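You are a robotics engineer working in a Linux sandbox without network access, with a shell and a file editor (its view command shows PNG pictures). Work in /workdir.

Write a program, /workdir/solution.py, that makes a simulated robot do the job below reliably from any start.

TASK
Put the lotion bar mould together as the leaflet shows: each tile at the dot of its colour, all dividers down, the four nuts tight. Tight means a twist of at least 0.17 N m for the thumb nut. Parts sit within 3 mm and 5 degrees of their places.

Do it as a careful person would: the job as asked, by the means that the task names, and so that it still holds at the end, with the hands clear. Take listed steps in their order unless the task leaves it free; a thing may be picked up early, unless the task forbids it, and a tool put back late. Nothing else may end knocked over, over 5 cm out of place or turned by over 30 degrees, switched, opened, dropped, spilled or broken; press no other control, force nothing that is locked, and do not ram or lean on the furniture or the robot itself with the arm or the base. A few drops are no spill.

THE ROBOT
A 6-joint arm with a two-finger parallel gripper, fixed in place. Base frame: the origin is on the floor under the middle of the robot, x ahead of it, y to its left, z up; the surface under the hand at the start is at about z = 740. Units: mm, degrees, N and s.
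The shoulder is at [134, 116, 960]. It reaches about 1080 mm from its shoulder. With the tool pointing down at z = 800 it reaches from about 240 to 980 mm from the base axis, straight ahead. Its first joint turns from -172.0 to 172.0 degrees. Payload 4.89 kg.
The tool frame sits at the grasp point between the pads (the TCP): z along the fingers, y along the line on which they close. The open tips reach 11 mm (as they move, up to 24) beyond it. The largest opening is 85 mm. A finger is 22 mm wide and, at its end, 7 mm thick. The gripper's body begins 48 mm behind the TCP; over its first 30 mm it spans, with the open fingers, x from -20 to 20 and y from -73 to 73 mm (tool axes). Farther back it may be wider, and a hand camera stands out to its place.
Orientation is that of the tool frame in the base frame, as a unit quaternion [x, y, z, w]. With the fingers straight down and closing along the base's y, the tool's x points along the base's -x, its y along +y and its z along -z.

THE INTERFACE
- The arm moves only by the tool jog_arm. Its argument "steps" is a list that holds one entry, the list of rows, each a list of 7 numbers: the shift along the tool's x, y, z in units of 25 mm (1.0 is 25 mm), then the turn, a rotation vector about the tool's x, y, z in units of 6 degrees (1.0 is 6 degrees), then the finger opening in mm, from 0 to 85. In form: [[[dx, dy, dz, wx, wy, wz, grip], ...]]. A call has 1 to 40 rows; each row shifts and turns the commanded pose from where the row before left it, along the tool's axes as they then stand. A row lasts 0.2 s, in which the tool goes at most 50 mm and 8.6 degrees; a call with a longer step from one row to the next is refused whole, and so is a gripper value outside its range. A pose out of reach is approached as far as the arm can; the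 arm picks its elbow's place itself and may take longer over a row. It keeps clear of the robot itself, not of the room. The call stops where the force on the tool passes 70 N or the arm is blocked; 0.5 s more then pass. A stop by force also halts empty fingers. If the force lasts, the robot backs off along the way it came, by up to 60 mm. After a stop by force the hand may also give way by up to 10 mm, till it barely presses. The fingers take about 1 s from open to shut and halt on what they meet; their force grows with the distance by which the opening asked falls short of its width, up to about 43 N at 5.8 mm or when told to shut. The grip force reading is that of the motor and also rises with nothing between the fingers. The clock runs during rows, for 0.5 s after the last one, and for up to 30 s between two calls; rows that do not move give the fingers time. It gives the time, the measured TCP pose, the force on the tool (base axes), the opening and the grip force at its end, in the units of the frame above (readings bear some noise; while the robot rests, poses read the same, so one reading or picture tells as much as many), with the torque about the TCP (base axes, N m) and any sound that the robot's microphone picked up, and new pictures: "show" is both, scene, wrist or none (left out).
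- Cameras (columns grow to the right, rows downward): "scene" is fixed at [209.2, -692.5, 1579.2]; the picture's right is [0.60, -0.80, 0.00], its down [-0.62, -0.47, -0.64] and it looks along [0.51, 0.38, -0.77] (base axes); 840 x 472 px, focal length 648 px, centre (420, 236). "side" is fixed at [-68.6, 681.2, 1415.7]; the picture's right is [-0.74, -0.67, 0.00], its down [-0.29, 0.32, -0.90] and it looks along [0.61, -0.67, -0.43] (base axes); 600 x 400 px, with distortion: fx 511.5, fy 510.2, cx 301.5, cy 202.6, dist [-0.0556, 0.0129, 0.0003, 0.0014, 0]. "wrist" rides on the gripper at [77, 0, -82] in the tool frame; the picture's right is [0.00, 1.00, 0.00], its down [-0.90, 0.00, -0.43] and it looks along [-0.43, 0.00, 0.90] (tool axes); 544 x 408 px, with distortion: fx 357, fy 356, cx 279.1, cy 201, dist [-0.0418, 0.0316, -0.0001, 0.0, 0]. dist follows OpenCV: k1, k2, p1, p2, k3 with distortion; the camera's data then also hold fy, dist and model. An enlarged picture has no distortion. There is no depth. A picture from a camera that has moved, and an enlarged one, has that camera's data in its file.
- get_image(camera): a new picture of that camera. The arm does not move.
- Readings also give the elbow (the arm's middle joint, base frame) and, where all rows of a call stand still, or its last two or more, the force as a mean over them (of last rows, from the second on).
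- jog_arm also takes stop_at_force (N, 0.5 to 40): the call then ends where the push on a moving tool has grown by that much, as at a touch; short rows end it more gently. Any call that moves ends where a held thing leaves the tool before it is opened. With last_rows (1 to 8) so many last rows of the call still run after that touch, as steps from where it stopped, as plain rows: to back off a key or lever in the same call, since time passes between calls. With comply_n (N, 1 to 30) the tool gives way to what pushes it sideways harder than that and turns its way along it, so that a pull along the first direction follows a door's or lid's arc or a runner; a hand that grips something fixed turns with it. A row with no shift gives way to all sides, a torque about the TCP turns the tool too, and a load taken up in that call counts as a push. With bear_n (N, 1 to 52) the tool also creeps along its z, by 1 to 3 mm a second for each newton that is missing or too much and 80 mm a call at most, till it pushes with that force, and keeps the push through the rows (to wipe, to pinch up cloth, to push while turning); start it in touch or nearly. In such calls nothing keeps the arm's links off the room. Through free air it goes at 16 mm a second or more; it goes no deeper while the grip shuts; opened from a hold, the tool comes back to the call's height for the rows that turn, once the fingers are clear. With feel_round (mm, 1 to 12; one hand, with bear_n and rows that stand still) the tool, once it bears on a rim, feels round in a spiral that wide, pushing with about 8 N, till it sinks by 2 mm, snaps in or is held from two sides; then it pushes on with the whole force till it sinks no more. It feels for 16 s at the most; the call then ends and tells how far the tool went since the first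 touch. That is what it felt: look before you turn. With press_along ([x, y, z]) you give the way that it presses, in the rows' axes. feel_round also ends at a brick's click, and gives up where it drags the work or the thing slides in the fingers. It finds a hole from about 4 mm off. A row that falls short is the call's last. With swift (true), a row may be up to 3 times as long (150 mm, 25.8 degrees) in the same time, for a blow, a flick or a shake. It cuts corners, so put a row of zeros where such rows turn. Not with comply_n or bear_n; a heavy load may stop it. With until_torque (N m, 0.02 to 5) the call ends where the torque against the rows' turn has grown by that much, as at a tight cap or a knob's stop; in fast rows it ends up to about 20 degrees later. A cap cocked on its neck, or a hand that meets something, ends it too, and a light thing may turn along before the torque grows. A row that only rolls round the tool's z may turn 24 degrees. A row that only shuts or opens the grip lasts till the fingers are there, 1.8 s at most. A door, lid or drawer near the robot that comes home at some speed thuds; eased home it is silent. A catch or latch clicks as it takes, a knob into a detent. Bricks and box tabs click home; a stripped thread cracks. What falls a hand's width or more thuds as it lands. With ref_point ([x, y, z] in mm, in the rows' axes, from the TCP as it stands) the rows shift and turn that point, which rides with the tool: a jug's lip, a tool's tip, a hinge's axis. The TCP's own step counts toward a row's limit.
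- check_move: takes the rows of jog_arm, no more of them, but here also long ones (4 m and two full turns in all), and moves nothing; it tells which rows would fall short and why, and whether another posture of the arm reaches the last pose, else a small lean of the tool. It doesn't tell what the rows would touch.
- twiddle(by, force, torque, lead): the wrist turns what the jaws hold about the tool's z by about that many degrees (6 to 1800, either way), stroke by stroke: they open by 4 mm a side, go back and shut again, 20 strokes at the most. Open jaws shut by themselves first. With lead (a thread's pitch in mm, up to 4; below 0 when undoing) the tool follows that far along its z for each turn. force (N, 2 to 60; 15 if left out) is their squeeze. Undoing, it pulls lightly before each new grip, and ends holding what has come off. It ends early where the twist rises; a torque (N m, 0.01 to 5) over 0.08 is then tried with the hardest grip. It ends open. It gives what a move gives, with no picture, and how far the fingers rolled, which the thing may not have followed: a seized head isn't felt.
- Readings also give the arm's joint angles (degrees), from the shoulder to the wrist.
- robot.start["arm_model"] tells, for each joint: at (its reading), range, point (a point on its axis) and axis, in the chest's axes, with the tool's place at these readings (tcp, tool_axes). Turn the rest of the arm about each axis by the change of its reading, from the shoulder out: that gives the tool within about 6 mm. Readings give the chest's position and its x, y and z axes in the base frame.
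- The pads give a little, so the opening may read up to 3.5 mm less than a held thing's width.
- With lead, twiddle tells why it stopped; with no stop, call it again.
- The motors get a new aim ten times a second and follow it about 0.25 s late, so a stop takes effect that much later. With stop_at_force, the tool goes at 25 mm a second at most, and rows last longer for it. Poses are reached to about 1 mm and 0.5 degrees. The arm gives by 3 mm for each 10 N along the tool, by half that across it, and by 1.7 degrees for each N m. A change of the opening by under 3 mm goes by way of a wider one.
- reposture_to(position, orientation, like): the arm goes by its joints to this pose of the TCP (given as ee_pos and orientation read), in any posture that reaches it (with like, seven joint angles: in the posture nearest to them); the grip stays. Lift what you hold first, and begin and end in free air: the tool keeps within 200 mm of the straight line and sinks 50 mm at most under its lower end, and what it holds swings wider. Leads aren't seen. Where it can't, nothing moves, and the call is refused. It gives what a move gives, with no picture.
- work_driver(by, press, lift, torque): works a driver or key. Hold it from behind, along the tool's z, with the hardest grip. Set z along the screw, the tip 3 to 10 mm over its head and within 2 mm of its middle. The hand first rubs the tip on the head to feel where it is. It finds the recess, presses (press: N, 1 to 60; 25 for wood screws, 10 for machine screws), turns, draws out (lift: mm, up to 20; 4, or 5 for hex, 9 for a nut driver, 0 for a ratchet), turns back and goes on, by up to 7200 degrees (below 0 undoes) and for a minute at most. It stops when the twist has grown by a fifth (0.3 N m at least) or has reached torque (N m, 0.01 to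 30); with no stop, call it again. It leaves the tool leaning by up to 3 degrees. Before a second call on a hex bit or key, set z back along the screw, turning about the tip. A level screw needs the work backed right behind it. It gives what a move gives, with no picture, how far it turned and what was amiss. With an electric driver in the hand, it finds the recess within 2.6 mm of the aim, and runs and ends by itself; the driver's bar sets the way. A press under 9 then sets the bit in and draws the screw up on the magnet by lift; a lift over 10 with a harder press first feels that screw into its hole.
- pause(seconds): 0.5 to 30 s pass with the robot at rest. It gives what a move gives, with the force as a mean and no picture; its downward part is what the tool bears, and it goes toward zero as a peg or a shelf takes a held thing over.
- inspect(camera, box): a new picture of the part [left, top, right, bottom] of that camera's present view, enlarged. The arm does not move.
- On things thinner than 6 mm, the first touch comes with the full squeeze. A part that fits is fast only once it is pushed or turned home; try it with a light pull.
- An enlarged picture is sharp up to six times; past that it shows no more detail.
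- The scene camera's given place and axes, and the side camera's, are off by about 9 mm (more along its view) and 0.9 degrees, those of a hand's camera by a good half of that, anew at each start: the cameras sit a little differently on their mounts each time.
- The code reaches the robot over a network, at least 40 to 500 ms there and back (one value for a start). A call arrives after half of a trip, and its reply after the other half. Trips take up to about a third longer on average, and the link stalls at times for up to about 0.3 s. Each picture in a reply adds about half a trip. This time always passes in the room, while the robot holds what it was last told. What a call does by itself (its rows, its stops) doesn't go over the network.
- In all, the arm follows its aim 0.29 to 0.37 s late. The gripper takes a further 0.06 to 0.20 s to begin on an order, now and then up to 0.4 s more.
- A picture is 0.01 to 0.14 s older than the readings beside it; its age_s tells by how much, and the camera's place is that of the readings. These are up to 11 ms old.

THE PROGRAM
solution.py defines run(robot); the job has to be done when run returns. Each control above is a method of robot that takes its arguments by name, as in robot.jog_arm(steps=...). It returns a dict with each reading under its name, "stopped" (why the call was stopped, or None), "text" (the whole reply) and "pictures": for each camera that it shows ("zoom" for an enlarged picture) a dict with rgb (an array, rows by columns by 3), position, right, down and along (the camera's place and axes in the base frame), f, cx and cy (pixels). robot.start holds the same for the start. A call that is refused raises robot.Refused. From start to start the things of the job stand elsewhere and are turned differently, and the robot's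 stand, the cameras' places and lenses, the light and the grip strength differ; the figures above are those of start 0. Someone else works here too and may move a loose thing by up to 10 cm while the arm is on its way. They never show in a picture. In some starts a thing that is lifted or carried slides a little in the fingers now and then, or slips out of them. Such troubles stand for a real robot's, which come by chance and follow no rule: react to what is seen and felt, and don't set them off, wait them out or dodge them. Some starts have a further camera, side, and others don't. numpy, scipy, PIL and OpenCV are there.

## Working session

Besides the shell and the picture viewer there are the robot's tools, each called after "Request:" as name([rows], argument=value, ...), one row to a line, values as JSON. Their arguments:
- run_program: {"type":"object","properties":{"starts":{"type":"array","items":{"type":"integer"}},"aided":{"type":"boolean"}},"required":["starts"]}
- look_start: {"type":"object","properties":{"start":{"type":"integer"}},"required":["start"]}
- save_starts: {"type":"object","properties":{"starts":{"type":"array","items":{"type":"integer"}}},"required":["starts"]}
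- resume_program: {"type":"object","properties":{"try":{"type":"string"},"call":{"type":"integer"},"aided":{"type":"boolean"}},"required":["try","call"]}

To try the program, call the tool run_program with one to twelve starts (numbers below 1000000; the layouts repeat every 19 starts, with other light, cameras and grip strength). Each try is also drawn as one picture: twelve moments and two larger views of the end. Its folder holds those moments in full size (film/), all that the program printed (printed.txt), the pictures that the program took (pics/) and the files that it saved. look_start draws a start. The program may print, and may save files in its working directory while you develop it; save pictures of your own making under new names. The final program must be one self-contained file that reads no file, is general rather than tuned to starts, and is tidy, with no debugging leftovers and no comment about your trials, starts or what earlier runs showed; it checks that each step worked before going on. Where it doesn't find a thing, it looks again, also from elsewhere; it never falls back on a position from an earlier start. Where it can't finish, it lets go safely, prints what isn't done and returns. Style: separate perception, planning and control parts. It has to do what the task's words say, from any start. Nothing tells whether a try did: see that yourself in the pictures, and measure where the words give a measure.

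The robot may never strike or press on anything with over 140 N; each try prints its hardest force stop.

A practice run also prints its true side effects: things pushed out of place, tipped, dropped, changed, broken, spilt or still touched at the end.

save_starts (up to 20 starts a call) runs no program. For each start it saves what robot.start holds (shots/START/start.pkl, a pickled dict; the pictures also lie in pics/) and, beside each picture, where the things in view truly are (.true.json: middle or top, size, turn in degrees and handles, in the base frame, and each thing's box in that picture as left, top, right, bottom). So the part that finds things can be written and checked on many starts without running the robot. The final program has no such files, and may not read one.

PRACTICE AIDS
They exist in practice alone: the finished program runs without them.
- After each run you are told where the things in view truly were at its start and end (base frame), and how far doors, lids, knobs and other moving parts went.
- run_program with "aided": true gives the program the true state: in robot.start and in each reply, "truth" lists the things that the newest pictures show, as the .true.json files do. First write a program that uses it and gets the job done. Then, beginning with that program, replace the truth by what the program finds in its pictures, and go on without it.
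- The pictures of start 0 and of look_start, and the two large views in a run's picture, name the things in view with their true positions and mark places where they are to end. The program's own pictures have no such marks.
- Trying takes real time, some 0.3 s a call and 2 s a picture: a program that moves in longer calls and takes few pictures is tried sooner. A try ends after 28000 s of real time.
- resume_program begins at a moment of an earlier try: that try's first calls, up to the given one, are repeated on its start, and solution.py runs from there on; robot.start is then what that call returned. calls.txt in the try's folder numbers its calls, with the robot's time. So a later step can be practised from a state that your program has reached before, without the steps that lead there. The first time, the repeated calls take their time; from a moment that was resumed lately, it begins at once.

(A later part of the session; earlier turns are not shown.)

View /tmp/m1.png

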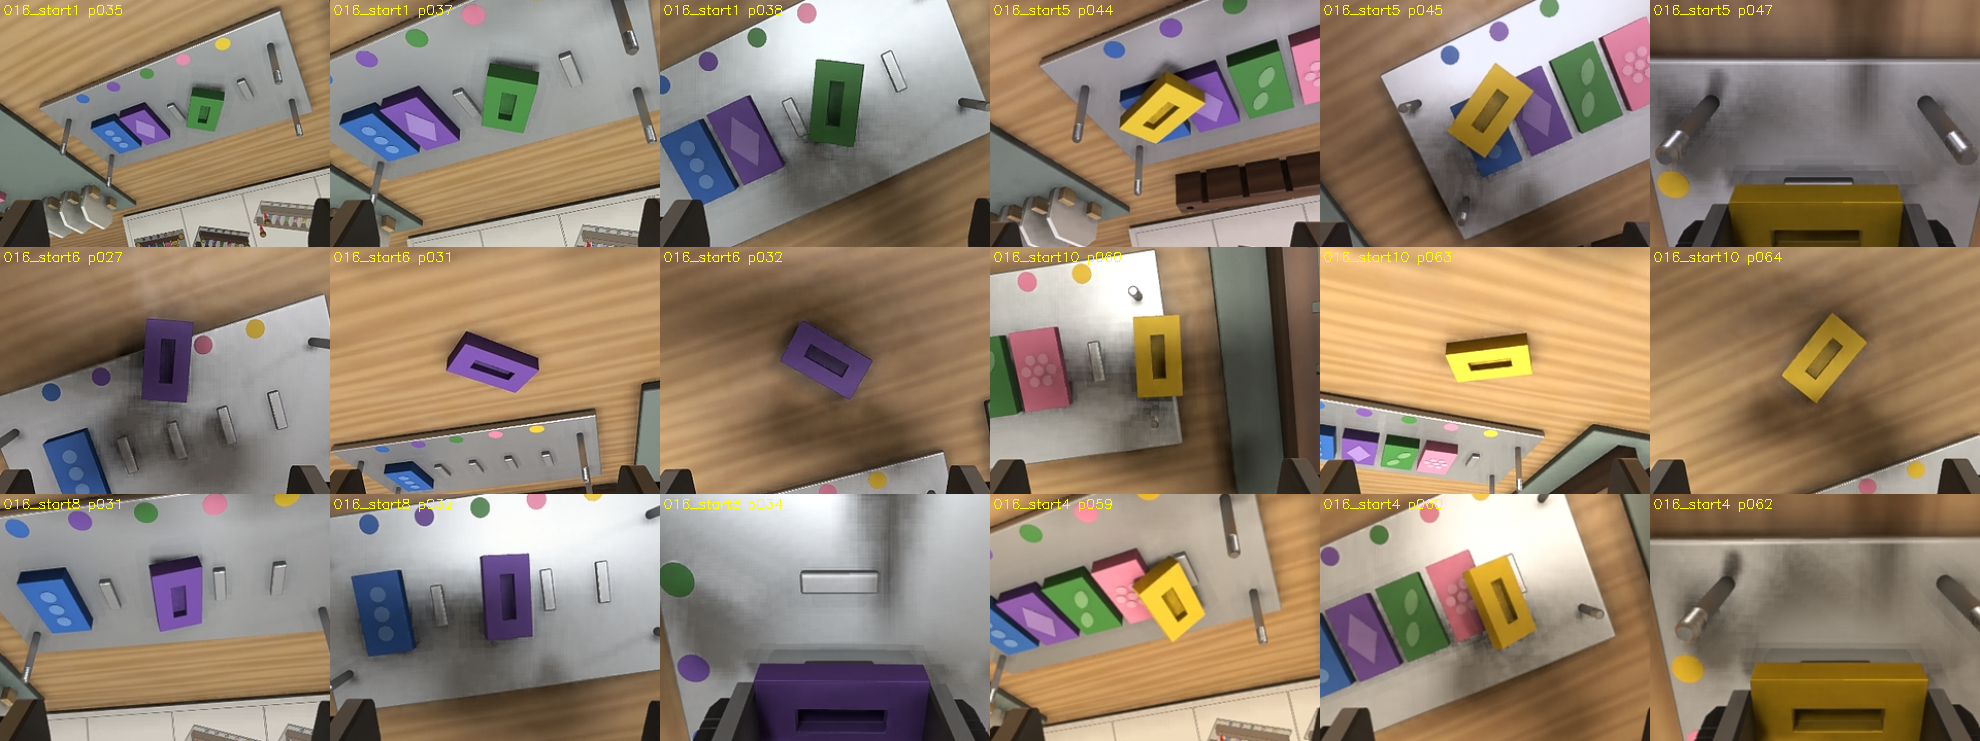

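```bash
cd /workdir/dev; wc -l src/*; cat src/c4_scene.py
```

```text
   109 src/a_geometry.py
   209 src/b_models.py
   230 src/c1_view.py
   105 src/c2_fit.py
    83 src/c3_table.py
   311 src/c4_scene.py
   346 src/d_planning.py
   115 src/e_control.py
   446 src/f_task.py
  1954 total


class Matcher:
    """Slides a shape's silhouettes over maps of colour evidence, for all places near a given one at once."""
    SIZE = 96

    def __init__(self, views, evidence, shape, near):
        self.shape, self.near, self.step = shape, near, shape.radius / 16
        across = np.linspace(-1, 1, 27) * (0.7 * shape.radius + 12)
        self.heights = np.arange(TABLE_HEIGHT + 2, TABLE_HEIGHT + shape.radius + 66, 3.0)
        self.places = np.stack(np.meshgrid(near[0] + across, near[1] + across, self.heights, indexing='ij'), -1)
        self.windows = []
        for view, image in zip(views, evidence):
            zoom = 1 / (self.step * view.scale(near))
            origin = view.project(near) * zoom - self.SIZE // 2
            warp = np.float32([[zoom, 0, -origin[0]], [0, zoom, -origin[1]]])
            window = cv2.warpAffine(cv2.GaussianBlur(image, (0, 0), 0.4 / zoom), warp, (self.SIZE,) * 2)
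            pixels = np.float32(view.project(self.places) * zoom - origin - 21).reshape(len(across), -1, 2)
            self.windows.append((view, zoom, cv2.dft(window), pixels))

    def scores(self, rotation):
        """The area of evidence under the silhouette, summed over the views, at each place."""
        total = 0
        for view, zoom, spectrum, pixels in self.windows:
            stamp, middle = np.zeros((129, 129), np.float32), view.project(self.near)
            for solid in self.shape.solids if len(self.shape.solids) < 3 else [self.shape.hull]:
                fill(stamp, 3 * zoom * (view.project(apply(rotation, solid.corners) + self.near) - middle) + 64)
            stamp = np.pad(cv2.resize(stamp, (43, 43), interpolation=cv2.INTER_AREA), (0, self.SIZE - 43))
            product = cv2.mulSpectrums(spectrum, cv2.dft(stamp), 0, conjB=True)
            sums = cv2.idft(product, flags=cv2.DFT_SCALE | cv2.DFT_REAL_OUTPUT)[:self.SIZE - 42, :self.SIZE - 42]
            total = total + cv2.remap(sums, pixels, None, cv2.INTER_LINEAR)
        return total.reshape(self.places.shape[:3]) * self.step ** 2

    def best(self, rotations, levels, count):
        """The best few poses, with some liking for those that stand on the given levels."""
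        found = []
        for rotation in rotations:
            bottoms = np.float32(self.heights + self.shape.bottom(rotation))
            liking = (1 - 0.012 * np.abs(bottoms - levels).clip(0, 15)) * (bottoms > TABLE_HEIGHT - 2)
            scores = self.scores(rotation) * liking
            index = np.unravel_index(scores.argmax(), scores.shape)
            found.append((scores[index], shift(*self.places[index]) @ rotation))
        return sorted(found, key=lambda entry: -entry[0])[:count]


def surest(parts):
    return max(parts, key=lambda part: part.sureness)


def stamp_contrast(view, frame):
    """How much lighter the lightest parts of a tile's upper face are than its margin."""
    def lightness(xs, ys):
        points = apply(frame, [(x, y, 5.4) for x in xs for y in ys])
        return view.sample(view.rgb, view.project(points)).min(1)

    margin = np.median(lightness((-13, 13), range(-24, 25, 3)))
    return np.percentile(lightness(range(-8, 9), range(-18, 19)), 90) / max(margin, 0.01) - 1


def face_up(views, frame):
    """Of the two ways round that a tile's outline allows, the one with the stamp where the pictures show it."""
    sides = [(angle(view.eye - frame[:3, 3], side[:3, 2]), number, view, side) for number, view in enumerate(views)
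             for side in (frame, frame @ turn(Y, 180))]
    _, _, view, side = min(sides, key=lambda entry: entry[:2])
    log('  stamp', round(stamp_contrast(view, side), 2)) #dbg
    return side if stamp_contrast(view, side) > 0.08 else side @ turn(Y, 180)


class Scene:
    """What is known of the things on the table."""

    def __init__(self, table, mould, colours):
        self.table, self.mould, self.colours = table, mould, colours
        self.parts, self.racks = [], []
        self.puzzles = []       # sureness, colour and place of patches in which no part was made out

    def screens(self, part=None):
        """Whatever may hide a part."""
        others = [([other.kind.shape.hull], other.frame, 0.3) for other in self.parts if other is not part]
        return others + [(RACK, rack, 0.5) for rack in self.racks]

    def screens_near(self, frame, part=None, radius=130):
        return [screen for screen in self.screens(part)
                if screen[0][0].distance(apply(inverse(screen[1]), frame[:3, 3])) < radius]

    def on_plate(self, points):
        return PLATE.distance(apply(inverse(self.mould), points) * [1, 1, 0] - Z) < 0

    def level(self, points):
        return np.where(self.on_plate(points), self.mould[2, 3], self.table.level(points))

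    def evidence(self, view, colour, part=None):
        """From -1 to 1, whether each pixel belongs to a part of this colour other than those known already."""
        image = 2 * view.likeness(colour) - 1
        same, others = np.zeros((2, *image.shape), bool)
        for other in self.parts:
            if other is not part and other.colour == colour:
                same |= view.cover(other.kind.shape.solids, other.frame, 2)
            elif other is not part:
                others |= view.cover(other.kind.shape.solids, other.frame)
        metal = view.cover([PLATE], self.mould, 3) & ~others | view.cover(FITTINGS, self.mould, 3)
        if colour == 'yellow':
            glare = view.value > 0.8
            ringed = view.closing(np.uint8(image > 0), 24) > 0
            image[glare & (view.saturation < 0.3) & (image < 0.2) & ~metal] = 0.2
            image[glare & ringed & (np.abs(view.hue - 60) < 20)] = 1
        if colour == 'white':
            shaded = (view.likeness('shaded') + view.likeness('wood') * view.dim).clip(0, 1) * ~others
            image = np.maximum(image, 1.25 * shaded - 1)
            same |= metal & (image > 0)
        elif colour in self.colours:
            same |= view.cover([DOT], self.mould @ shift(*DOTS[self.colours.index(colour)]), 2)
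        for rack in self.racks:
            others |= view.cover(RACK, rack)
        unknown = same | others & (image < 0) | ~view.clear | self.table.barred(view)
        return np.where(unknown, 0, image).astype(np.float32)

    @staticmethod
    def support(views, evidence, shape, frame):
        """Areas under a shape's silhouettes: the evidence, its sign's balance, what could be judged, and the whole."""
        total = np.zeros(4)
        for view, image in zip(views, evidence):
            values = image[view.cover(shape.solids, frame)]
            whole = cv2.contourArea(cv2.convexHull(np.float32(view.project(apply(frame, shape.corners)))))
            areas = values.sum(), (2 * values).clip(-1, 1).sum(), np.count_nonzero(values), whole
            total += np.array(areas) / view.scale(frame[:3, 3]) ** 2
        return total

    def recognise(self, views, colour, near, known=None, tumbled=False):
        """The part of this colour that best explains the pictures near a place, or None.

        `known` is what was thought to be there. Unless `tumbled`, the part is taken to lie on one of its faces.
        """
        views = [view for view in views if view.contains(view.project(near), -20)]
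        evidence = [self.evidence(view, colour, known) for view in views]
        guesses = []
        for kind in COLOURS[colour] if views else []:
            matcher = Matcher(views, evidence, kind.shape, near)
            levels = np.float32(self.level(matcher.places[:, :, :1]))
            groups = [(rotations, 2) for rotations in kind.orientations] + [(ANY_ROTATION, 8)] * tumbled
            guesses += [(score, kind, frame) for rotations, count in groups
                        for score, frame in matcher.best(rotations, levels, count)]
        most = max([score for score, _, _ in guesses], default=0)
        if most <= 0:
            return None
        screens, tilt = self.screens_near(shift(*near), known), 8 if tumbled else 2.5

        def fitted(kind, frame, slack, reaches=(2.5, 1.5, 1.0, 0.6, 0.4)):
            racked = [(RACK, frame, 0.5)] if kind is DIVIDER and self.in_rack(frame) else []
            frame, confirmed = fit_edges(views, kind.shape, colour, frame, slack, screens + racked, reaches)
            area, agreeing, judged, _ = self.support(views, evidence, kind.shape, frame)
            sureness = confirmed * np.clip(area / most, 0, 1) * np.clip(0.3 + agreeing / max(judged, 1), 0, 1)
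            log('     ', kind.name, frame[:3, 3].round(1), np.round([*kind.rest_of(frame)[:2], confirmed, area / most, agreeing / max(judged, 1)], 2)) if VERBOSE else 0 #dbg
            return Part(kind, colour, frame, sureness=sureness * 0.9 ** bool(kind.rest_of(frame)[1] and kind is not TILE))

        def refine(kind, frame):
            fit = fitted(kind, frame, [8, 8, 4, tilt, tilt, 8], (max(2.5, kind.shape.radius / 20), 2.5, 1.5, 1.0, 0.6, 0.4))
            return fitted(kind, fit.frame, [4, 4, 5, 10, 10, 3]) if kind is TILE and not tumbled else fit

        found = [refine(kind, frame) for score, kind, frame in guesses if score > 0.6 * most]
        best = surest(found + ([refine(known.kind, known.frame)] if known else []))
        if tumbled:
            best = surest([refine(best.kind, best.frame @ turn(Z, flip) @ shift(slide, 0, 0))
                           for flip in (0, 180) for slide in (0, -7, 7, -14, 14)] + [best])
        level = self.settled(best.kind, best.frame)
        if level is not best.frame:
            best = surest([best, fitted(best.kind, level, [2, 2, 0.5, 0.1, 0.1, 2], (1.5, 1.0, 0.6, 0.4))])
            best.frame = self.settled(best.kind, best.frame)
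        best.frame = face_up(views, best.frame) if best.kind is TILE else best.frame
        return best

    def identify(self, views, colour, near, known=None):
        """Like `recognise`, but it tries all poses where none of rest fits well."""
        found = self.recognise(views, colour, near, known)
        if found and found.sureness < 0.7:
            tumbled = self.recognise(views, colour, near, known, True)
            log('  tumbled', round(found.sureness, 2), round(tumbled.sureness, 2)) #dbg
            return tumbled if tumbled.sureness > found.sureness + 0.04 else found
        return found

    def settled(self, kind, frame):
        """A pose laid exactly on the table or mat, if it is nearly so; else the pose itself."""
        tilt, _, up = kind.rest_of(frame)
        level = self.level(apply(frame, 0.7 * kind.shape.corners)).max()
        depths = kind.shape.corners @ up
        heights = apply(frame, kind.shape.corners[depths < depths.min() + 0.3])[:, 2] - level
        if tilt > 6 or tilt > 0.8 and np.ptp(heights) > 2.5 or abs(heights.min()) > 2.5:
            return frame
        return rest_on(kind.shape, swing(frame[:3, :3] @ up, Z) @ pose(frame[:3, :3]), *frame[:2, 3], level)

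    def loose(self, kind=None, colour=None):
        return [part for part in self.parts if not part.seated and kind in (None, part.kind) and colour in (None, part.colour)]

    def in_rack(self, frame):
        """A divider that stands upright on a mat stands in a rack."""
        return frame[2, 2] > 0.95 and self.table.level(frame[:3, 3]) > TABLE_HEIGHT

    def note_rack(self, part):
        if part.kind is DIVIDER and self.in_rack(part.frame) and part.frame[2, 2] > 0.98:
            self.racks = [rack for rack in self.racks if np.linalg.norm(rack[:3, 3] - part.place) > 25] + [part.frame]

    def still_there(self, views, part):
        """Whether the pictures show a part where it is thought to be; None if they cannot tell."""
        evidence = [self.evidence(view, part.colour, part) for view in views]
        area, _, judged, whole = self.support(views, evidence, part.kind.shape, part.frame)
        return None if judged < 0.4 * whole / len(views) else area > 0.15 * judged

    def strays(self, views, colour):
        """The place of every patch of a colour that no known part explains, the best seen first."""
        patches = []
        for view in views:
            width = np.clip(view.pixels_for(8 if colour == 'brown' else 2.5), 2, 12)
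            mask = cv2.morphologyEx(np.uint8(self.evidence(view, colour) > 0.3), cv2.MORPH_OPEN, np.ones((width, width)))
            for pixels in blobs(mask, 40):
                place = view.on_level(pixels.mean(0), TABLE_HEIGHT + 25)
                area = len(pixels) / view.scale(place) ** 2
                if (500 if colour == 'brown' else 130) < area < 16000 and self.table.open_at(place):
                    cut = not view.contains(pixels, 4).all()
                    patches.append((angle(view.eye - place, Z) + 40 * cut, place))
        return [place for _, place in sorted(patches, key=lambda patch: patch[0])]

    def update(self, views, sought=None):
        """Forget the loose parts that have gone from their places, and take up those that show anew.

        Parts of the `sought` colour are looked for in all poses.
        """
        self.parts = [part for part in self.parts if part.seated or self.still_there(views, part) is not False]
        for colour in COLOURS:
            barren = []
            for _ in range(12):
                places = [place for place in self.strays(views, colour)
                          if all(np.linalg.norm(place - other) > 20 for other in barren)]
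                if not places:
                    break
                part = (self.identify if colour == sought else self.recognise)(views, colour, places[0])
                log('found', colour, places[0].round(), part and (part.kind.name, part.place.round(), round(part.sureness, 2))) #dbg
                if part and part.sureness > 0.25 and self.table.open_at(part.place):
                    self.parts.append(part)
                    self.note_rack(part)
                else:
                    barren.append(places[0])
                    self.puzzles.append((part.sureness if part else 0, colour, places[0]))
        self.cull()

    def cull(self):
        """Where more parts of a sort are known than the mould takes, forget the doubtful ones."""
        for part in sorted(self.loose(), key=lambda part: part.sureness):
            sort = [other for other in self.parts if (other.kind, other.colour) == (part.kind, part.colour)]
            if len(sort) > part.kind.count and part.sureness < 0.55:
                self.parts.remove(part)
                self.puzzles.append((part.sureness, part.colour, part.place))

    def review(self, views, target):
        """Measure a part and its neighbours anew in close views. Returns whether the part was found again."""
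        near = target.place
        for part in sorted(self.loose(), key=lambda part: part is target):
            corners = apply(part.frame, part.kind.shape.corners)
            whole = all(view.contains(view.project(corners)).all() for view in views)
            if part is not target and not (whole and np.linalg.norm(part.place - near) < 70 + part.kind.shape.radius):
                continue
            found = (self.identify if part is target else self.recognise)(views, part.colour, part.place, part)
            log('  review', part is target, part.colour, part.place.round(1), found and (found.kind.name, found.place.round(1), np.round(found.kind.rest_of(found.frame)[:2], 1)), found and round(found.sureness, 2)) #dbg
            if found and found.sureness > 0.3 and found.kind is part.kind:
                part.frame, part.sureness = found.frame, found.sureness
                self.note_rack(part)
            elif part is target:
                self.parts.remove(part)
        self.update(views)
        return target in self.parts and np.linalg.norm(target.place - near) < 25

    def seating(self, views, part, seat):
        """A part's pose near a seat, which is given in the mould's frame, and whether it sits in that seat."""
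        due = self.mould @ seat
        starts = [due, due @ turn(Z, 180)] if part.kind is WALL else [due]
        fits = [fit_edges(views, part.kind.shape, part.colour, start, [2, 2, 3, 2, 2, 2], self.screens_near(due, part))
                for start in starts]
        frame, confirmed = max(fits, key=lambda fit: fit[1])
        length, degrees = difference(due, frame)
        log('  check', part.colour, part.kind.name, (inverse(self.mould) @ frame - seat)[:3, 3].round(2), rotation_vector(frame @ inverse(due)).round(2), *[round(fit[1], 2) for fit in fits]) #dbg
        return frame, confirmed > 0.4 and length < 2.7 and degrees < 4 and frame[2, 3] - due[2, 3] < 2

    def track(self, views):
        """Correct the mould's pose by its dots. Returns False if they are not where they ought to show."""
        pairs, missed = [], 0
        for view in views:
            found, screens = dot_pixels(view, self.mould, self.colours), [view.fingers(), *self.screens()]
            for index, dot in enumerate(DOTS):
                rim = apply(self.mould, DOT.corners + dot + 0.3 * Z)
                if not view.contains(view.project(rim)).all() or any(
                        solid.hides(apply(inverse(frame), rim), apply(inverse(frame), view.eye), margin).any()
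                        for solids, frame, margin in screens for solid in solids):
                    continue
                missed += index not in found
                if index in found:
                    pairs.append((dot, apply(inverse(self.mould), view.on_level(found[index], self.mould[2, 3]))))
        if not pairs:
            log('  track none', missed) #dbg
            return missed < 3
        model, seen = np.moveaxis(pairs, 1, 0)
        yaw = -np.degrees(np.polyfit(model[:, 1], seen[:, 0], 1)[0]) if np.ptp(model[:, 1]) > 2.5 * PITCH else 0
        rotation = turn(Z, yaw * (abs(yaw) > 0.5 or len(pairs) > 7))
        offset = np.median(seen - apply(rotation, model), 0)
        log('  track', len(pairs), missed, offset[:2].round(2), round(yaw, 2), np.ptp(seen - model, axis=0)[:2].round(2)) #dbg
        if len(pairs) > 1 or np.linalg.norm(offset) < 1:
            self.move_mould(self.mould @ shift(*offset) @ rotation)
        return True

    def move_mould(self, frame):
        for part in self.parts:
            part.frame = frame @ inverse(self.mould) @ part.frame if part.seated else part.frame
        self.mould = frame
```

```bash
cd /workdir/dev; cat src/f_task.py
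```

```text
# ======================================================================================================
# The job
# ======================================================================================================

class Scout:
    """Takes the hand camera to where it can see, and keeps the scene up to date."""
    SURVEY = [(210, -370, -20, -15), (-90, -370, 0, 15), (-90, 0, 0, 15), (210, 0, 0, -5), (-90, 380, 0, 15), (280, 380, 10, -5)]
    CALIBRATION = [(330, 0, 10, 2.5), (240, 0, 30, 1.8), (300, 75, 15, 1.8), (240, 0, -25, 1.8), (175, 0, 5, 1.2),
                   (300, -75, 15, 1.8), (250, -40, -15, 1.8)]

    def __init__(self, arm, planner):
        self.arm, self.planner = arm, planner
        self.mount, self.white, self.scene = CAMERA, (1, 1, 1), None
        self.visits = []        # the places that were looked at for a part without one being taken from there
        self.asides = itertools.cycle((25, -25, 0))

    def travel(self, goal, opening=None, hold=None):
        """Go to a pose by a path that is clear."""
        arm = self.arm
        if arm.laden and not hold:
            raise Trouble('the fingers are not empty')
        for legs in itertools.islice(self.planner.routes(arm.tool, goal, opening or arm.width, hold), 4):
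            poses = [tool for leg in legs for tool in [*leg, leg[-1]]]
            if arm.can_follow(poses):
                arm.grip = opening or arm.grip
                arm.move(poses, 23.0 if hold else 45.0)
                return
        raise NoWay('no clear path was found')

    def snap(self, zoom=1.0):
        picture = self.arm.picture(zoom)
        view = View(picture, self.mount, self.white, self.arm.width)
        self.arm.correct(view.tool)
        keep(picture, self) #dbg
        return view

    def view_from(self, tool, zoom=1.0):
        self.travel(tool, 85.0)
        return self.snap(zoom)

    def find_mould(self, colours=None):
        """A view of the mould, its rough pose and its dots' colours."""
        for pitch, radius, bearing in itertools.product((10, -5), (560, 440), (-20, 10, -50, 40)):
            with contextlib.suppress(NoWay):
                view = self.view_from(turn(Z, bearing) @ shift(radius, 0, 1130) @ downward(-bearing / 2, pitch))
                found = find_mould(view, TABLE_HEIGHT + 8, colours)
                if found:
                    return view, *found
        raise Trouble('the mould base was not found')

    def survey_views(self, mould, aside=0.0):
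        views = []
        for x, y, yaw, pitch in self.SURVEY:
            tools = [looking_at(mould[:3, 3] + (x, y, 0), 480, yaw + aside, pitch - less, 0.0) for less in range(0, 30, 3)]
            tool = next((tool for tool in tools if self.planner.free(Room(self.scene), tool, 85)), None)
            with contextlib.suppress(NoWay):
                views += [] if tool is None else [self.view_from(tool)]
        return views

    def explore(self):
        """Find the mould, measure the camera's mount on it, and take stock of the table."""
        view, mould, colours = self.find_mould()
        self.white = white_of(view, mould)
        views = self.survey_views(mould)
        self.scene = self.planner.scene = Scene(Table(views, mould), mould, colours)
        close = []
        for distance, yaw, pitch, zoom in self.CALIBRATION:
            tool = looking_at(apply(mould, DOTS[2]), distance, heading(mould[:3, 0]) + yaw, pitch, 0.0)
            if self.planner.free(Room(self.scene), tool, 85):
                with contextlib.suppress(NoWay):
                    close.append(self.view_from(tool, zoom))
        self.mount, self.scene.mould, misfit = calibrate(close, mould, colours)
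        log('calibrated', len(close), self.scene.mould[:3, 3].round(2), round(heading(self.scene.mould[:3, 0]), 2), round(misfit, 3), colours) #dbg
        if misfit > 0.6:
            raise Trouble('the hand camera could not be calibrated')
        for view in views:
            view.adjust(self.mount, self.white)
        self.scene.table = Table(views, self.scene.mould)
        self.scene.update(views)

    def refind_mould(self):
        scene = self.scene
        _, frame, _ = self.find_mould(scene.colours)
        scene.move_mould(frame @ shift(0, 0, scene.mould[2, 3] - frame[2, 3]))
        views = self.look_at(apply(scene.mould, DOTS[2]), 260)
        for _ in range(2):
            scene.track(views)

    def look_at(self, place, distance, aside=0.0):
        """Two views of a place, from different sides."""
        for more, farther in ((0, 0), (30, 40), (-30, 80)):
            with contextlib.suppress(NoWay):
                return [self.view_from(tool) for tool in self.planner.stereo(place, distance + farther, aside + more)]
        raise NoWay('there is no room to look at a part')

    def look_at_mould(self, offset, distance, aside=0.0):
        """Two views of a place in the mould's frame. The mould is sought anew if it has been moved."""
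        views = self.look_at(apply(self.scene.mould, offset), distance, aside)
        if self.scene.track(views):
            return views
        self.refind_mould()
        return self.look_at(apply(self.scene.mould, offset), distance, aside)

    def doubts(self, part):
        """How often a part's place has been visited in vain."""
        return sum(np.linalg.norm(part.place - place) < 25 for place in self.visits)

    def trust(self, part):
        self.visits = [place for place in self.visits if np.linalg.norm(part.place - place) >= 25]

    def examine(self, part):
        """Measure a part from close by. Returns whether it was made out well enough to be taken."""
        doubts = self.doubts(part)
        self.visits.append(part.place)
        try:
            views = self.look_at(part.place, 210 + part.kind.shape.radius, (0, 25, -25, 60, -60)[doubts % 5])
        except NoWay:
            return False
        return self.scene.review(views, part) and part.sureness > 0.55 - 0.08 * doubts

    def candidates(self, seat, doubts=np.inf):
        """The loose parts for a seat that are doubted no more than so often, the most promising first."""
        place = apply(self.scene.mould, seat.frame[:3, 3])
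        return sorted((part for part in self.scene.loose(seat.kind, seat.colour) if self.doubts(part) <= doubts),
                      key=lambda part: np.linalg.norm(part.place - place) + 300 * self.doubts(part))

    def search(self, seat):
        """Look for a missing part over the whole table, then closely at the mould and at what is unexplained."""
        scene, aside = self.scene, next(self.asides)
        scene.puzzles = []
        scene.update(self.survey_views(scene.mould, aside))
        puzzles = sorted((puzzle for puzzle in scene.puzzles if puzzle[1] == seat.colour), key=lambda puzzle: -puzzle[0])
        for place in [scene.mould[:3, 3]] + [place for _, _, place in puzzles[:3]]:
            with contextlib.suppress(NoWay):
                if not self.candidates(seat, 1):
                    scene.update(self.look_at(place, 300, aside), seat.colour)

    def locate(self, seat):
        """A loose part for a seat, measured from close by."""
        for _ in range(2):
            if not self.candidates(seat, 2):
                self.search(seat)
            for _ in range(3):
                for part in self.candidates(seat)[:1]:
                    if self.examine(part):
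                        return part
        raise Trouble(f'no {seat.colour} {seat.kind.name} was found')

    def check(self, seat, part):
        """Whether a part is seen from close by to sit in its seat."""
        for aside in (0, 30):
            part.frame = self.scene.mould @ seat.frame
            views = self.look_at_mould(seat.frame[:3, 3], 210 + part.kind.shape.radius, aside)
            part.frame, part.seated = self.scene.seating(views, part, seat.frame)
            if part.seated:
                break
        return part.seated

    def audit(self, seats):
        """Look over some filled seats again, and free those whose parts no longer sit in them."""
        views = self.look_at_mould(np.zeros(3), 330)
        for seat in seats:
            if not self.scene.seating(views, seat.part, seat.frame)[1] and not self.check(seat, seat.part):
                seat.part = None


class Assembler:
    """Takes the parts to their seats, one after the other."""
    ATTEMPTS = 7
    TORQUE = 0.25       # N m asked for; where the fingers slip sooner, anything well over 0.17 will do
    THREAD = 6.4        # how far above its seat a nut meets the thread

    def __init__(self, robot):
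        self.arm = Arm(robot)
        self.planner = Planner(Kinematics(robot.start))
        self.scout = Scout(self.arm, self.planner)
        self.seats, self.hold, self.mould_lost = [], None, False

    @property
    def scene(self):
        return self.scout.scene

    def assemble(self):
        self.scout.explore()
        self.seats = leaflet_steps(self.scene.colours)
        for _, step in itertools.groupby(self.seats, key=lambda seat: seat.kind):
            self.complete(list(step))

    def complete(self, seats):
        """Do one step of the leaflet, and see that all of it still holds before the next one."""
        for _ in range(3):
            for seat in seats:
                if not seat.part:
                    self.persist(f'fitting the {seat.name}', self.fill, seat)
            self.persist('looking the mould over', self.scout.audit, seats)
            if all(seat.part for seat in seats):
                return
        raise Trouble(f'the {seats[0].kind.name}s do not stay in place')

    def persist(self, name, action, subject):
        """Try an action until it works, getting the hand empty and clear after each setback."""
        for attempt in range(self.ATTEMPTS):
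            log('==', name, attempt) #dbg
            try:
                if self.mould_lost:
                    self.scout.refind_mould()
                    self.mould_lost = False
                action(subject)
                return
            except SETBACKS as setback:
                print(f'While {name}: {setback}.')
                log('!!', setback if isinstance(setback, Trouble) else traceback.format_exc()) #dbg
                with contextlib.suppress(*SETBACKS):
                    self.recover()
        raise Trouble(f'{name} failed {self.ATTEMPTS} times')

    def fill(self, seat):
        self.clear_mould(seat)
        part = self.fetch(seat)
        if self.hold:
            self.insert(seat)
        if seat.kind is NUT:
            self.tighten(seat, part)
        self.let_go()
        if not self.scout.check(seat, part):
            raise Trouble('it does not sit right')
        seat.part = part

    def goal_of(self, seat):
        """Where a part is to be let go. A divider follows the grooves as the walls stand."""
        frame = self.scene.mould @ seat.frame
        if seat.kind is DIVIDER:
            walls = [other.part.frame for other in self.seats if other.kind is WALL]
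            far, near = (min(apply(wall, [(x, 5, 0) for x in GROOVES]), key=lambda groove: np.linalg.norm(groove - frame[:3, 3]))
                         for wall in walls)
            frame = shift(*(far + near)[:2] / 2, frame[2, 3]) @ turn(Z, heading(far - near))
        return shift(0, 0, self.THREAD * (seat.kind is NUT)) @ frame

    def clear_mould(self, seat):
        """Take away loose parts of other sorts that lie on the mould."""
        for part in self.scene.loose():
            if (part.kind, part.colour) != (seat.kind, seat.colour) and self.scene.on_plate(part.place):
                self.put_aside(part)

    def put_aside(self, part):
        if part in self.scene.parts and self.scout.examine(part):
            transfer = next(self.planner.removals(part), None)
            if transfer:
                self.pick(transfer)
                self.set_down(transfer.goal)

    def fetch(self, seat):
        """Bring a part over a seat, held so that it can be fitted. It is set down and taken anew on the way if need be.

        A nut that is on its stud already is left there.
        """
        for _ in range(5):
            part = self.scout.locate(seat)
            goal = self.goal_of(seat)
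            if part.kind is NUT and np.linalg.norm(part.place[:2] - goal[:2, 3]) < 3 and part.frame[2, 2] > 0.98:
                return part
            transfer = next(self.planner.transfers(part, [goal]), None)
            if transfer:
                self.pick(transfer)
                self.carry(transfer.goal, seat.kind.entry + 18)
                return part
            tilt, turns, _ = part.kind.rest_of(part.frame)
            transfer = next(self.planner.detours(part, goal, 2 if tilt > 20 else turns), None)
            if not transfer:
                for other in self.planner.neighbours(part)[:1]:
                    self.put_aside(other)
                raise Trouble('there is no way to take hold of it')
            self.pick(transfer)
            self.set_down(transfer.goal)
        raise Trouble('it could not be turned upright')

    def pick(self, transfer):
        arm, hold, part = self.arm, transfer.hold, transfer.hold.part
        back = shift(0, 0, -self.planner.APPROACH)
        log('  pick', part.place.round(1), 'w', hold.width, transfer.opening, inverse(hold.frame)[:3, 3].round(1), 'lean', round(angle(hold.tool_for(part.frame)[:3, 2], -Z)), 'to', transfer.goal[:3, 3].round()) #dbg
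        self.scout.travel(hold.tool_for(part.frame) @ back, transfer.opening)
        frame, confirmed = fit_edges([self.scout.snap()], part.kind.shape, part.colour, part.frame,
                                     [1.5, 1.5, 0.2, 0.1, 0.1, 2], self.scene.screens_near(part.frame, part))
        log('  before', (frame - part.frame)[:3, 3].round(2), rotation_vector(frame @ inverse(part.frame)).round(2), round(confirmed, 2)) #dbg
        if confirmed < 0.3 or np.linalg.norm(frame[:3, 3] - part.place) > 3:
            raise Trouble('it is no longer where it was seen')
        part.frame = frame if part.kind is not NUT else pose(part.frame[:3, :3], frame[:3, 3])
        tool = hold.tool_for(part.frame)
        arm.aim = between(arm.aim, arm.tool, 0.5)
        if arm.touch(tool @ shift(0, 0, -35), 8, 5.0) or arm.touch(tool, 8, 4.0):
            raise Trouble('the fingers met something on the way to it')
        arm.set_grip(0.0)
        if not -4 < arm.width - hold.width < 2 or arm.width < 2.5:
            raise Trouble('the fingers did not shut on it as planned')
        error = apply(inverse(arm.tool), tool[:3, 3])
        hold.frame = shift(error[0], 0, error[2]) @ hold.frame
        self.hold = hold
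        if arm.touch(shift(0, 0, 16) @ arm.aim, 12, 5.0):
            self.let_go()
            raise Trouble('it does not come free')
        self.scout.trust(part)

    def still_held(self):
        return self.arm.laden and self.arm.width > self.hold.width - 5

    def carry(self, goal, height):
        """Bring the held part to some height over a pose."""
        self.scout.travel(shift(0, 0, height) @ self.hold.tool_for(goal), hold=self.hold)
        if not self.still_held():
            raise Trouble('it slipped out of the fingers')

    def measure_hold(self):
        """Take a picture and see in it how the part sits in the fingers."""
        hold, view = self.hold, self.scout.snap()
        frame, confirmed = fit_in_hand(view, hold.part, hold.frame)
        if confirmed < 0.3:
            raise Trouble('it was not made out in the fingers')
        hold.frame = frame
        hold.part.frame = view.tool @ frame
        return view

    def aim_at(self, seat):
        """The tool pose that puts the held part in its seat, by one picture of the part and the mould."""
        scene, hold = self.scene, self.hold
        view = self.measure_hold()
        if not scene.track([view]):
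            self.mould_lost = True
            raise Trouble('the mould is no longer where it was')
        for wall in [other.part for other in self.seats if other.kind is WALL and seat.kind is DIVIDER]:
            frame, confirmed = fit_edges([view], WALL.shape, wall.colour, wall.frame, [0.5, 0.5, 0.01, 0.01, 0.01, 0.2],
                                         scene.screens_near(wall.frame, wall), (1.0, 0.6, 0.4, 0.3))
            log('  wall', (frame - wall.frame)[:3, 3].round(2), rotation_vector(frame @ inverse(wall.frame)).round(2), round(confirmed, 2)) #dbg
            wall.frame = frame if confirmed > 0.4 else wall.frame
        tool = hold.tool_for(seat.kind.nearest(self.goal_of(seat), hold.part.frame))
        if not self.planner.opening_for(Room(scene, hold.part), hold, tool, self.planner.RELEASE):
            raise Trouble('it has shifted too far in the fingers')
        return tool

    def insert(self, seat):
        """Lower the held part into its seat, feeling for the way in where it catches."""
        arm, kind = self.arm, seat.kind

        def within(height):
            if not self.still_held():
                raise Trouble('it slipped out of the fingers')
            log('  left', round(arm.tool[2, 3] - tool[2, 3], 2), (arm.tool - tool)[:2, 3].round(2)) #dbg
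            return arm.tool[2, 3] - tool[2, 3] < height

        for _ in range(2):
            tool = self.aim_at(seat)
            above = shift(0, 0, kind.entry + 3) @ tool
            if not arm.touch(above, 6, 3.0):
                arm.settle(above)
            for remedy in ({'feel_round': 3}, {'comply_n': 2}, None):
                arm.touch(shift(0, 0, tool[2, 3] - arm.aim[2, 3] - 5) @ arm.aim, 6, 2.0)
                if within(min(kind.leeway, 8) if remedy else kind.leeway):
                    return
                if remedy:
                    arm.bear(8, 2, **remedy)
                    if within(2):
                        return
            arm.touch(shift(0, 0, tool[2, 3] + kind.entry + 18 - arm.aim[2, 3]) @ arm.aim, 30, 5.0)
        raise Trouble('it does not go in')

    def tighten(self, seat, nut):
        """Spin a nut down its stud until the twist rises."""
        arm = self.arm
        deepest = apply(self.scene.mould, seat.frame[:3, 3]) + (4 + tip_reach(NUT.grips[0].width)) * Z
        if self.hold and angle(arm.tool[:3, 2], -Z) > 3:
            self.let_go()
        if not self.hold:
            above = shift(*deepest + 35 * Z) @ downward(heading(deepest))
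            self.scout.travel(above, 40.0)
            arm.settle(above)
            if arm.touch(shift(0, 0, -32) @ above, 8, 4.0):
                raise Trouble('the fingers met something on the way to it')
        self.hold, nut.frame = None, self.goal_of(seat)
        for enough in (0.2, 0.2, 0.2, 0.2, 0.19, 0.18):
            torque = arm.twiddle(1800, self.TORQUE)
            if torque >= enough:
                return
            if 'nothing' in arm.reply['text']:
                raise Trouble('the nut came off its stud')
            upright = swing(arm.tool[:3, 2], -Z) @ arm.tool
            arm.move([pose(upright[:3, :3], deepest if torque else deepest + 2 * Z)])
        raise Trouble('the nut does not get tight')

    def set_down(self, goal):
        arm, hold = self.arm, self.hold
        self.carry(goal, 32)
        self.measure_hold()
        tool = hold.tool_for(goal)
        if not arm.touch(shift(0, 0, 12) @ tool, 3, 3.0):
            arm.touch(shift(0, 0, -8) @ tool, 3, 1.0)
        self.let_go()

    def let_go(self):
        """Open the fingers a little and draw them back."""
        arm = self.arm
        if self.hold:
            self.hold.part.frame = arm.tool @ self.hold.frame
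        if arm.laden:
            arm.set_grip(min(arm.width + 2 * self.planner.RELEASE[0] + 0.5, 85.0))
        self.hold = None
        arm.touch(arm.aim @ shift(0, 0, -self.planner.APPROACH), 20, 5.0)

    def recover(self):
        """Get the hand empty and clear after a step that went wrong."""
        arm, hold, scene = self.arm, self.hold, self.scene
        if not hold:
            self.let_go()
            return
        with contextlib.suppress(*SETBACKS, StopIteration):
            if self.still_held():
                self.set_down(next(self.planner.set_downs(hold)))
                return
        if arm.laden:
            with contextlib.suppress(*SETBACKS, StopIteration):
                place = next(self.planner.clearings(hold.part, Z))[0][:3, 3]
                self.scout.travel(pose(arm.tool[:3, :3], (*place[:2], max(arm.tool[2, 3], 860))), hold=hold)
            arm.touch(shift(0, 0, TABLE_HEIGHT - arm.aim[2, 3]) @ arm.aim, 3, 2.5)
        self.hold, place = None, arm.tool[:3, 3] * [1, 1, 0] + TABLE_HEIGHT * Z
        scene.parts.remove(hold.part)
        self.let_go()
        scene.update(self.scout.look_at(place, 380), hold.part.colour)

    def withdraw(self):
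        """Leave the hand empty and well clear of the mould."""
        if self.arm.laden:
            self.recover()
        if self.scene:
            self.scout.travel(turn(Z, heading(self.scene.mould[:3, 3])) @ shift(480, 0, 1050) @ downward(0), 85.0)


def run(robot):
    assembler = Assembler(robot)
    try:
        assembler.assemble()
    except SETBACKS as setback:
        print(f'Stopped: {setback}.')
    with contextlib.suppress(*SETBACKS):
        assembler.withdraw()
    undone = [seat.name for seat in assembler.seats if not seat.part] if assembler.seats else ['all parts']
    print(f'Not fitted: {", ".join(undone)}.' if undone else 'The mould is assembled.')
```

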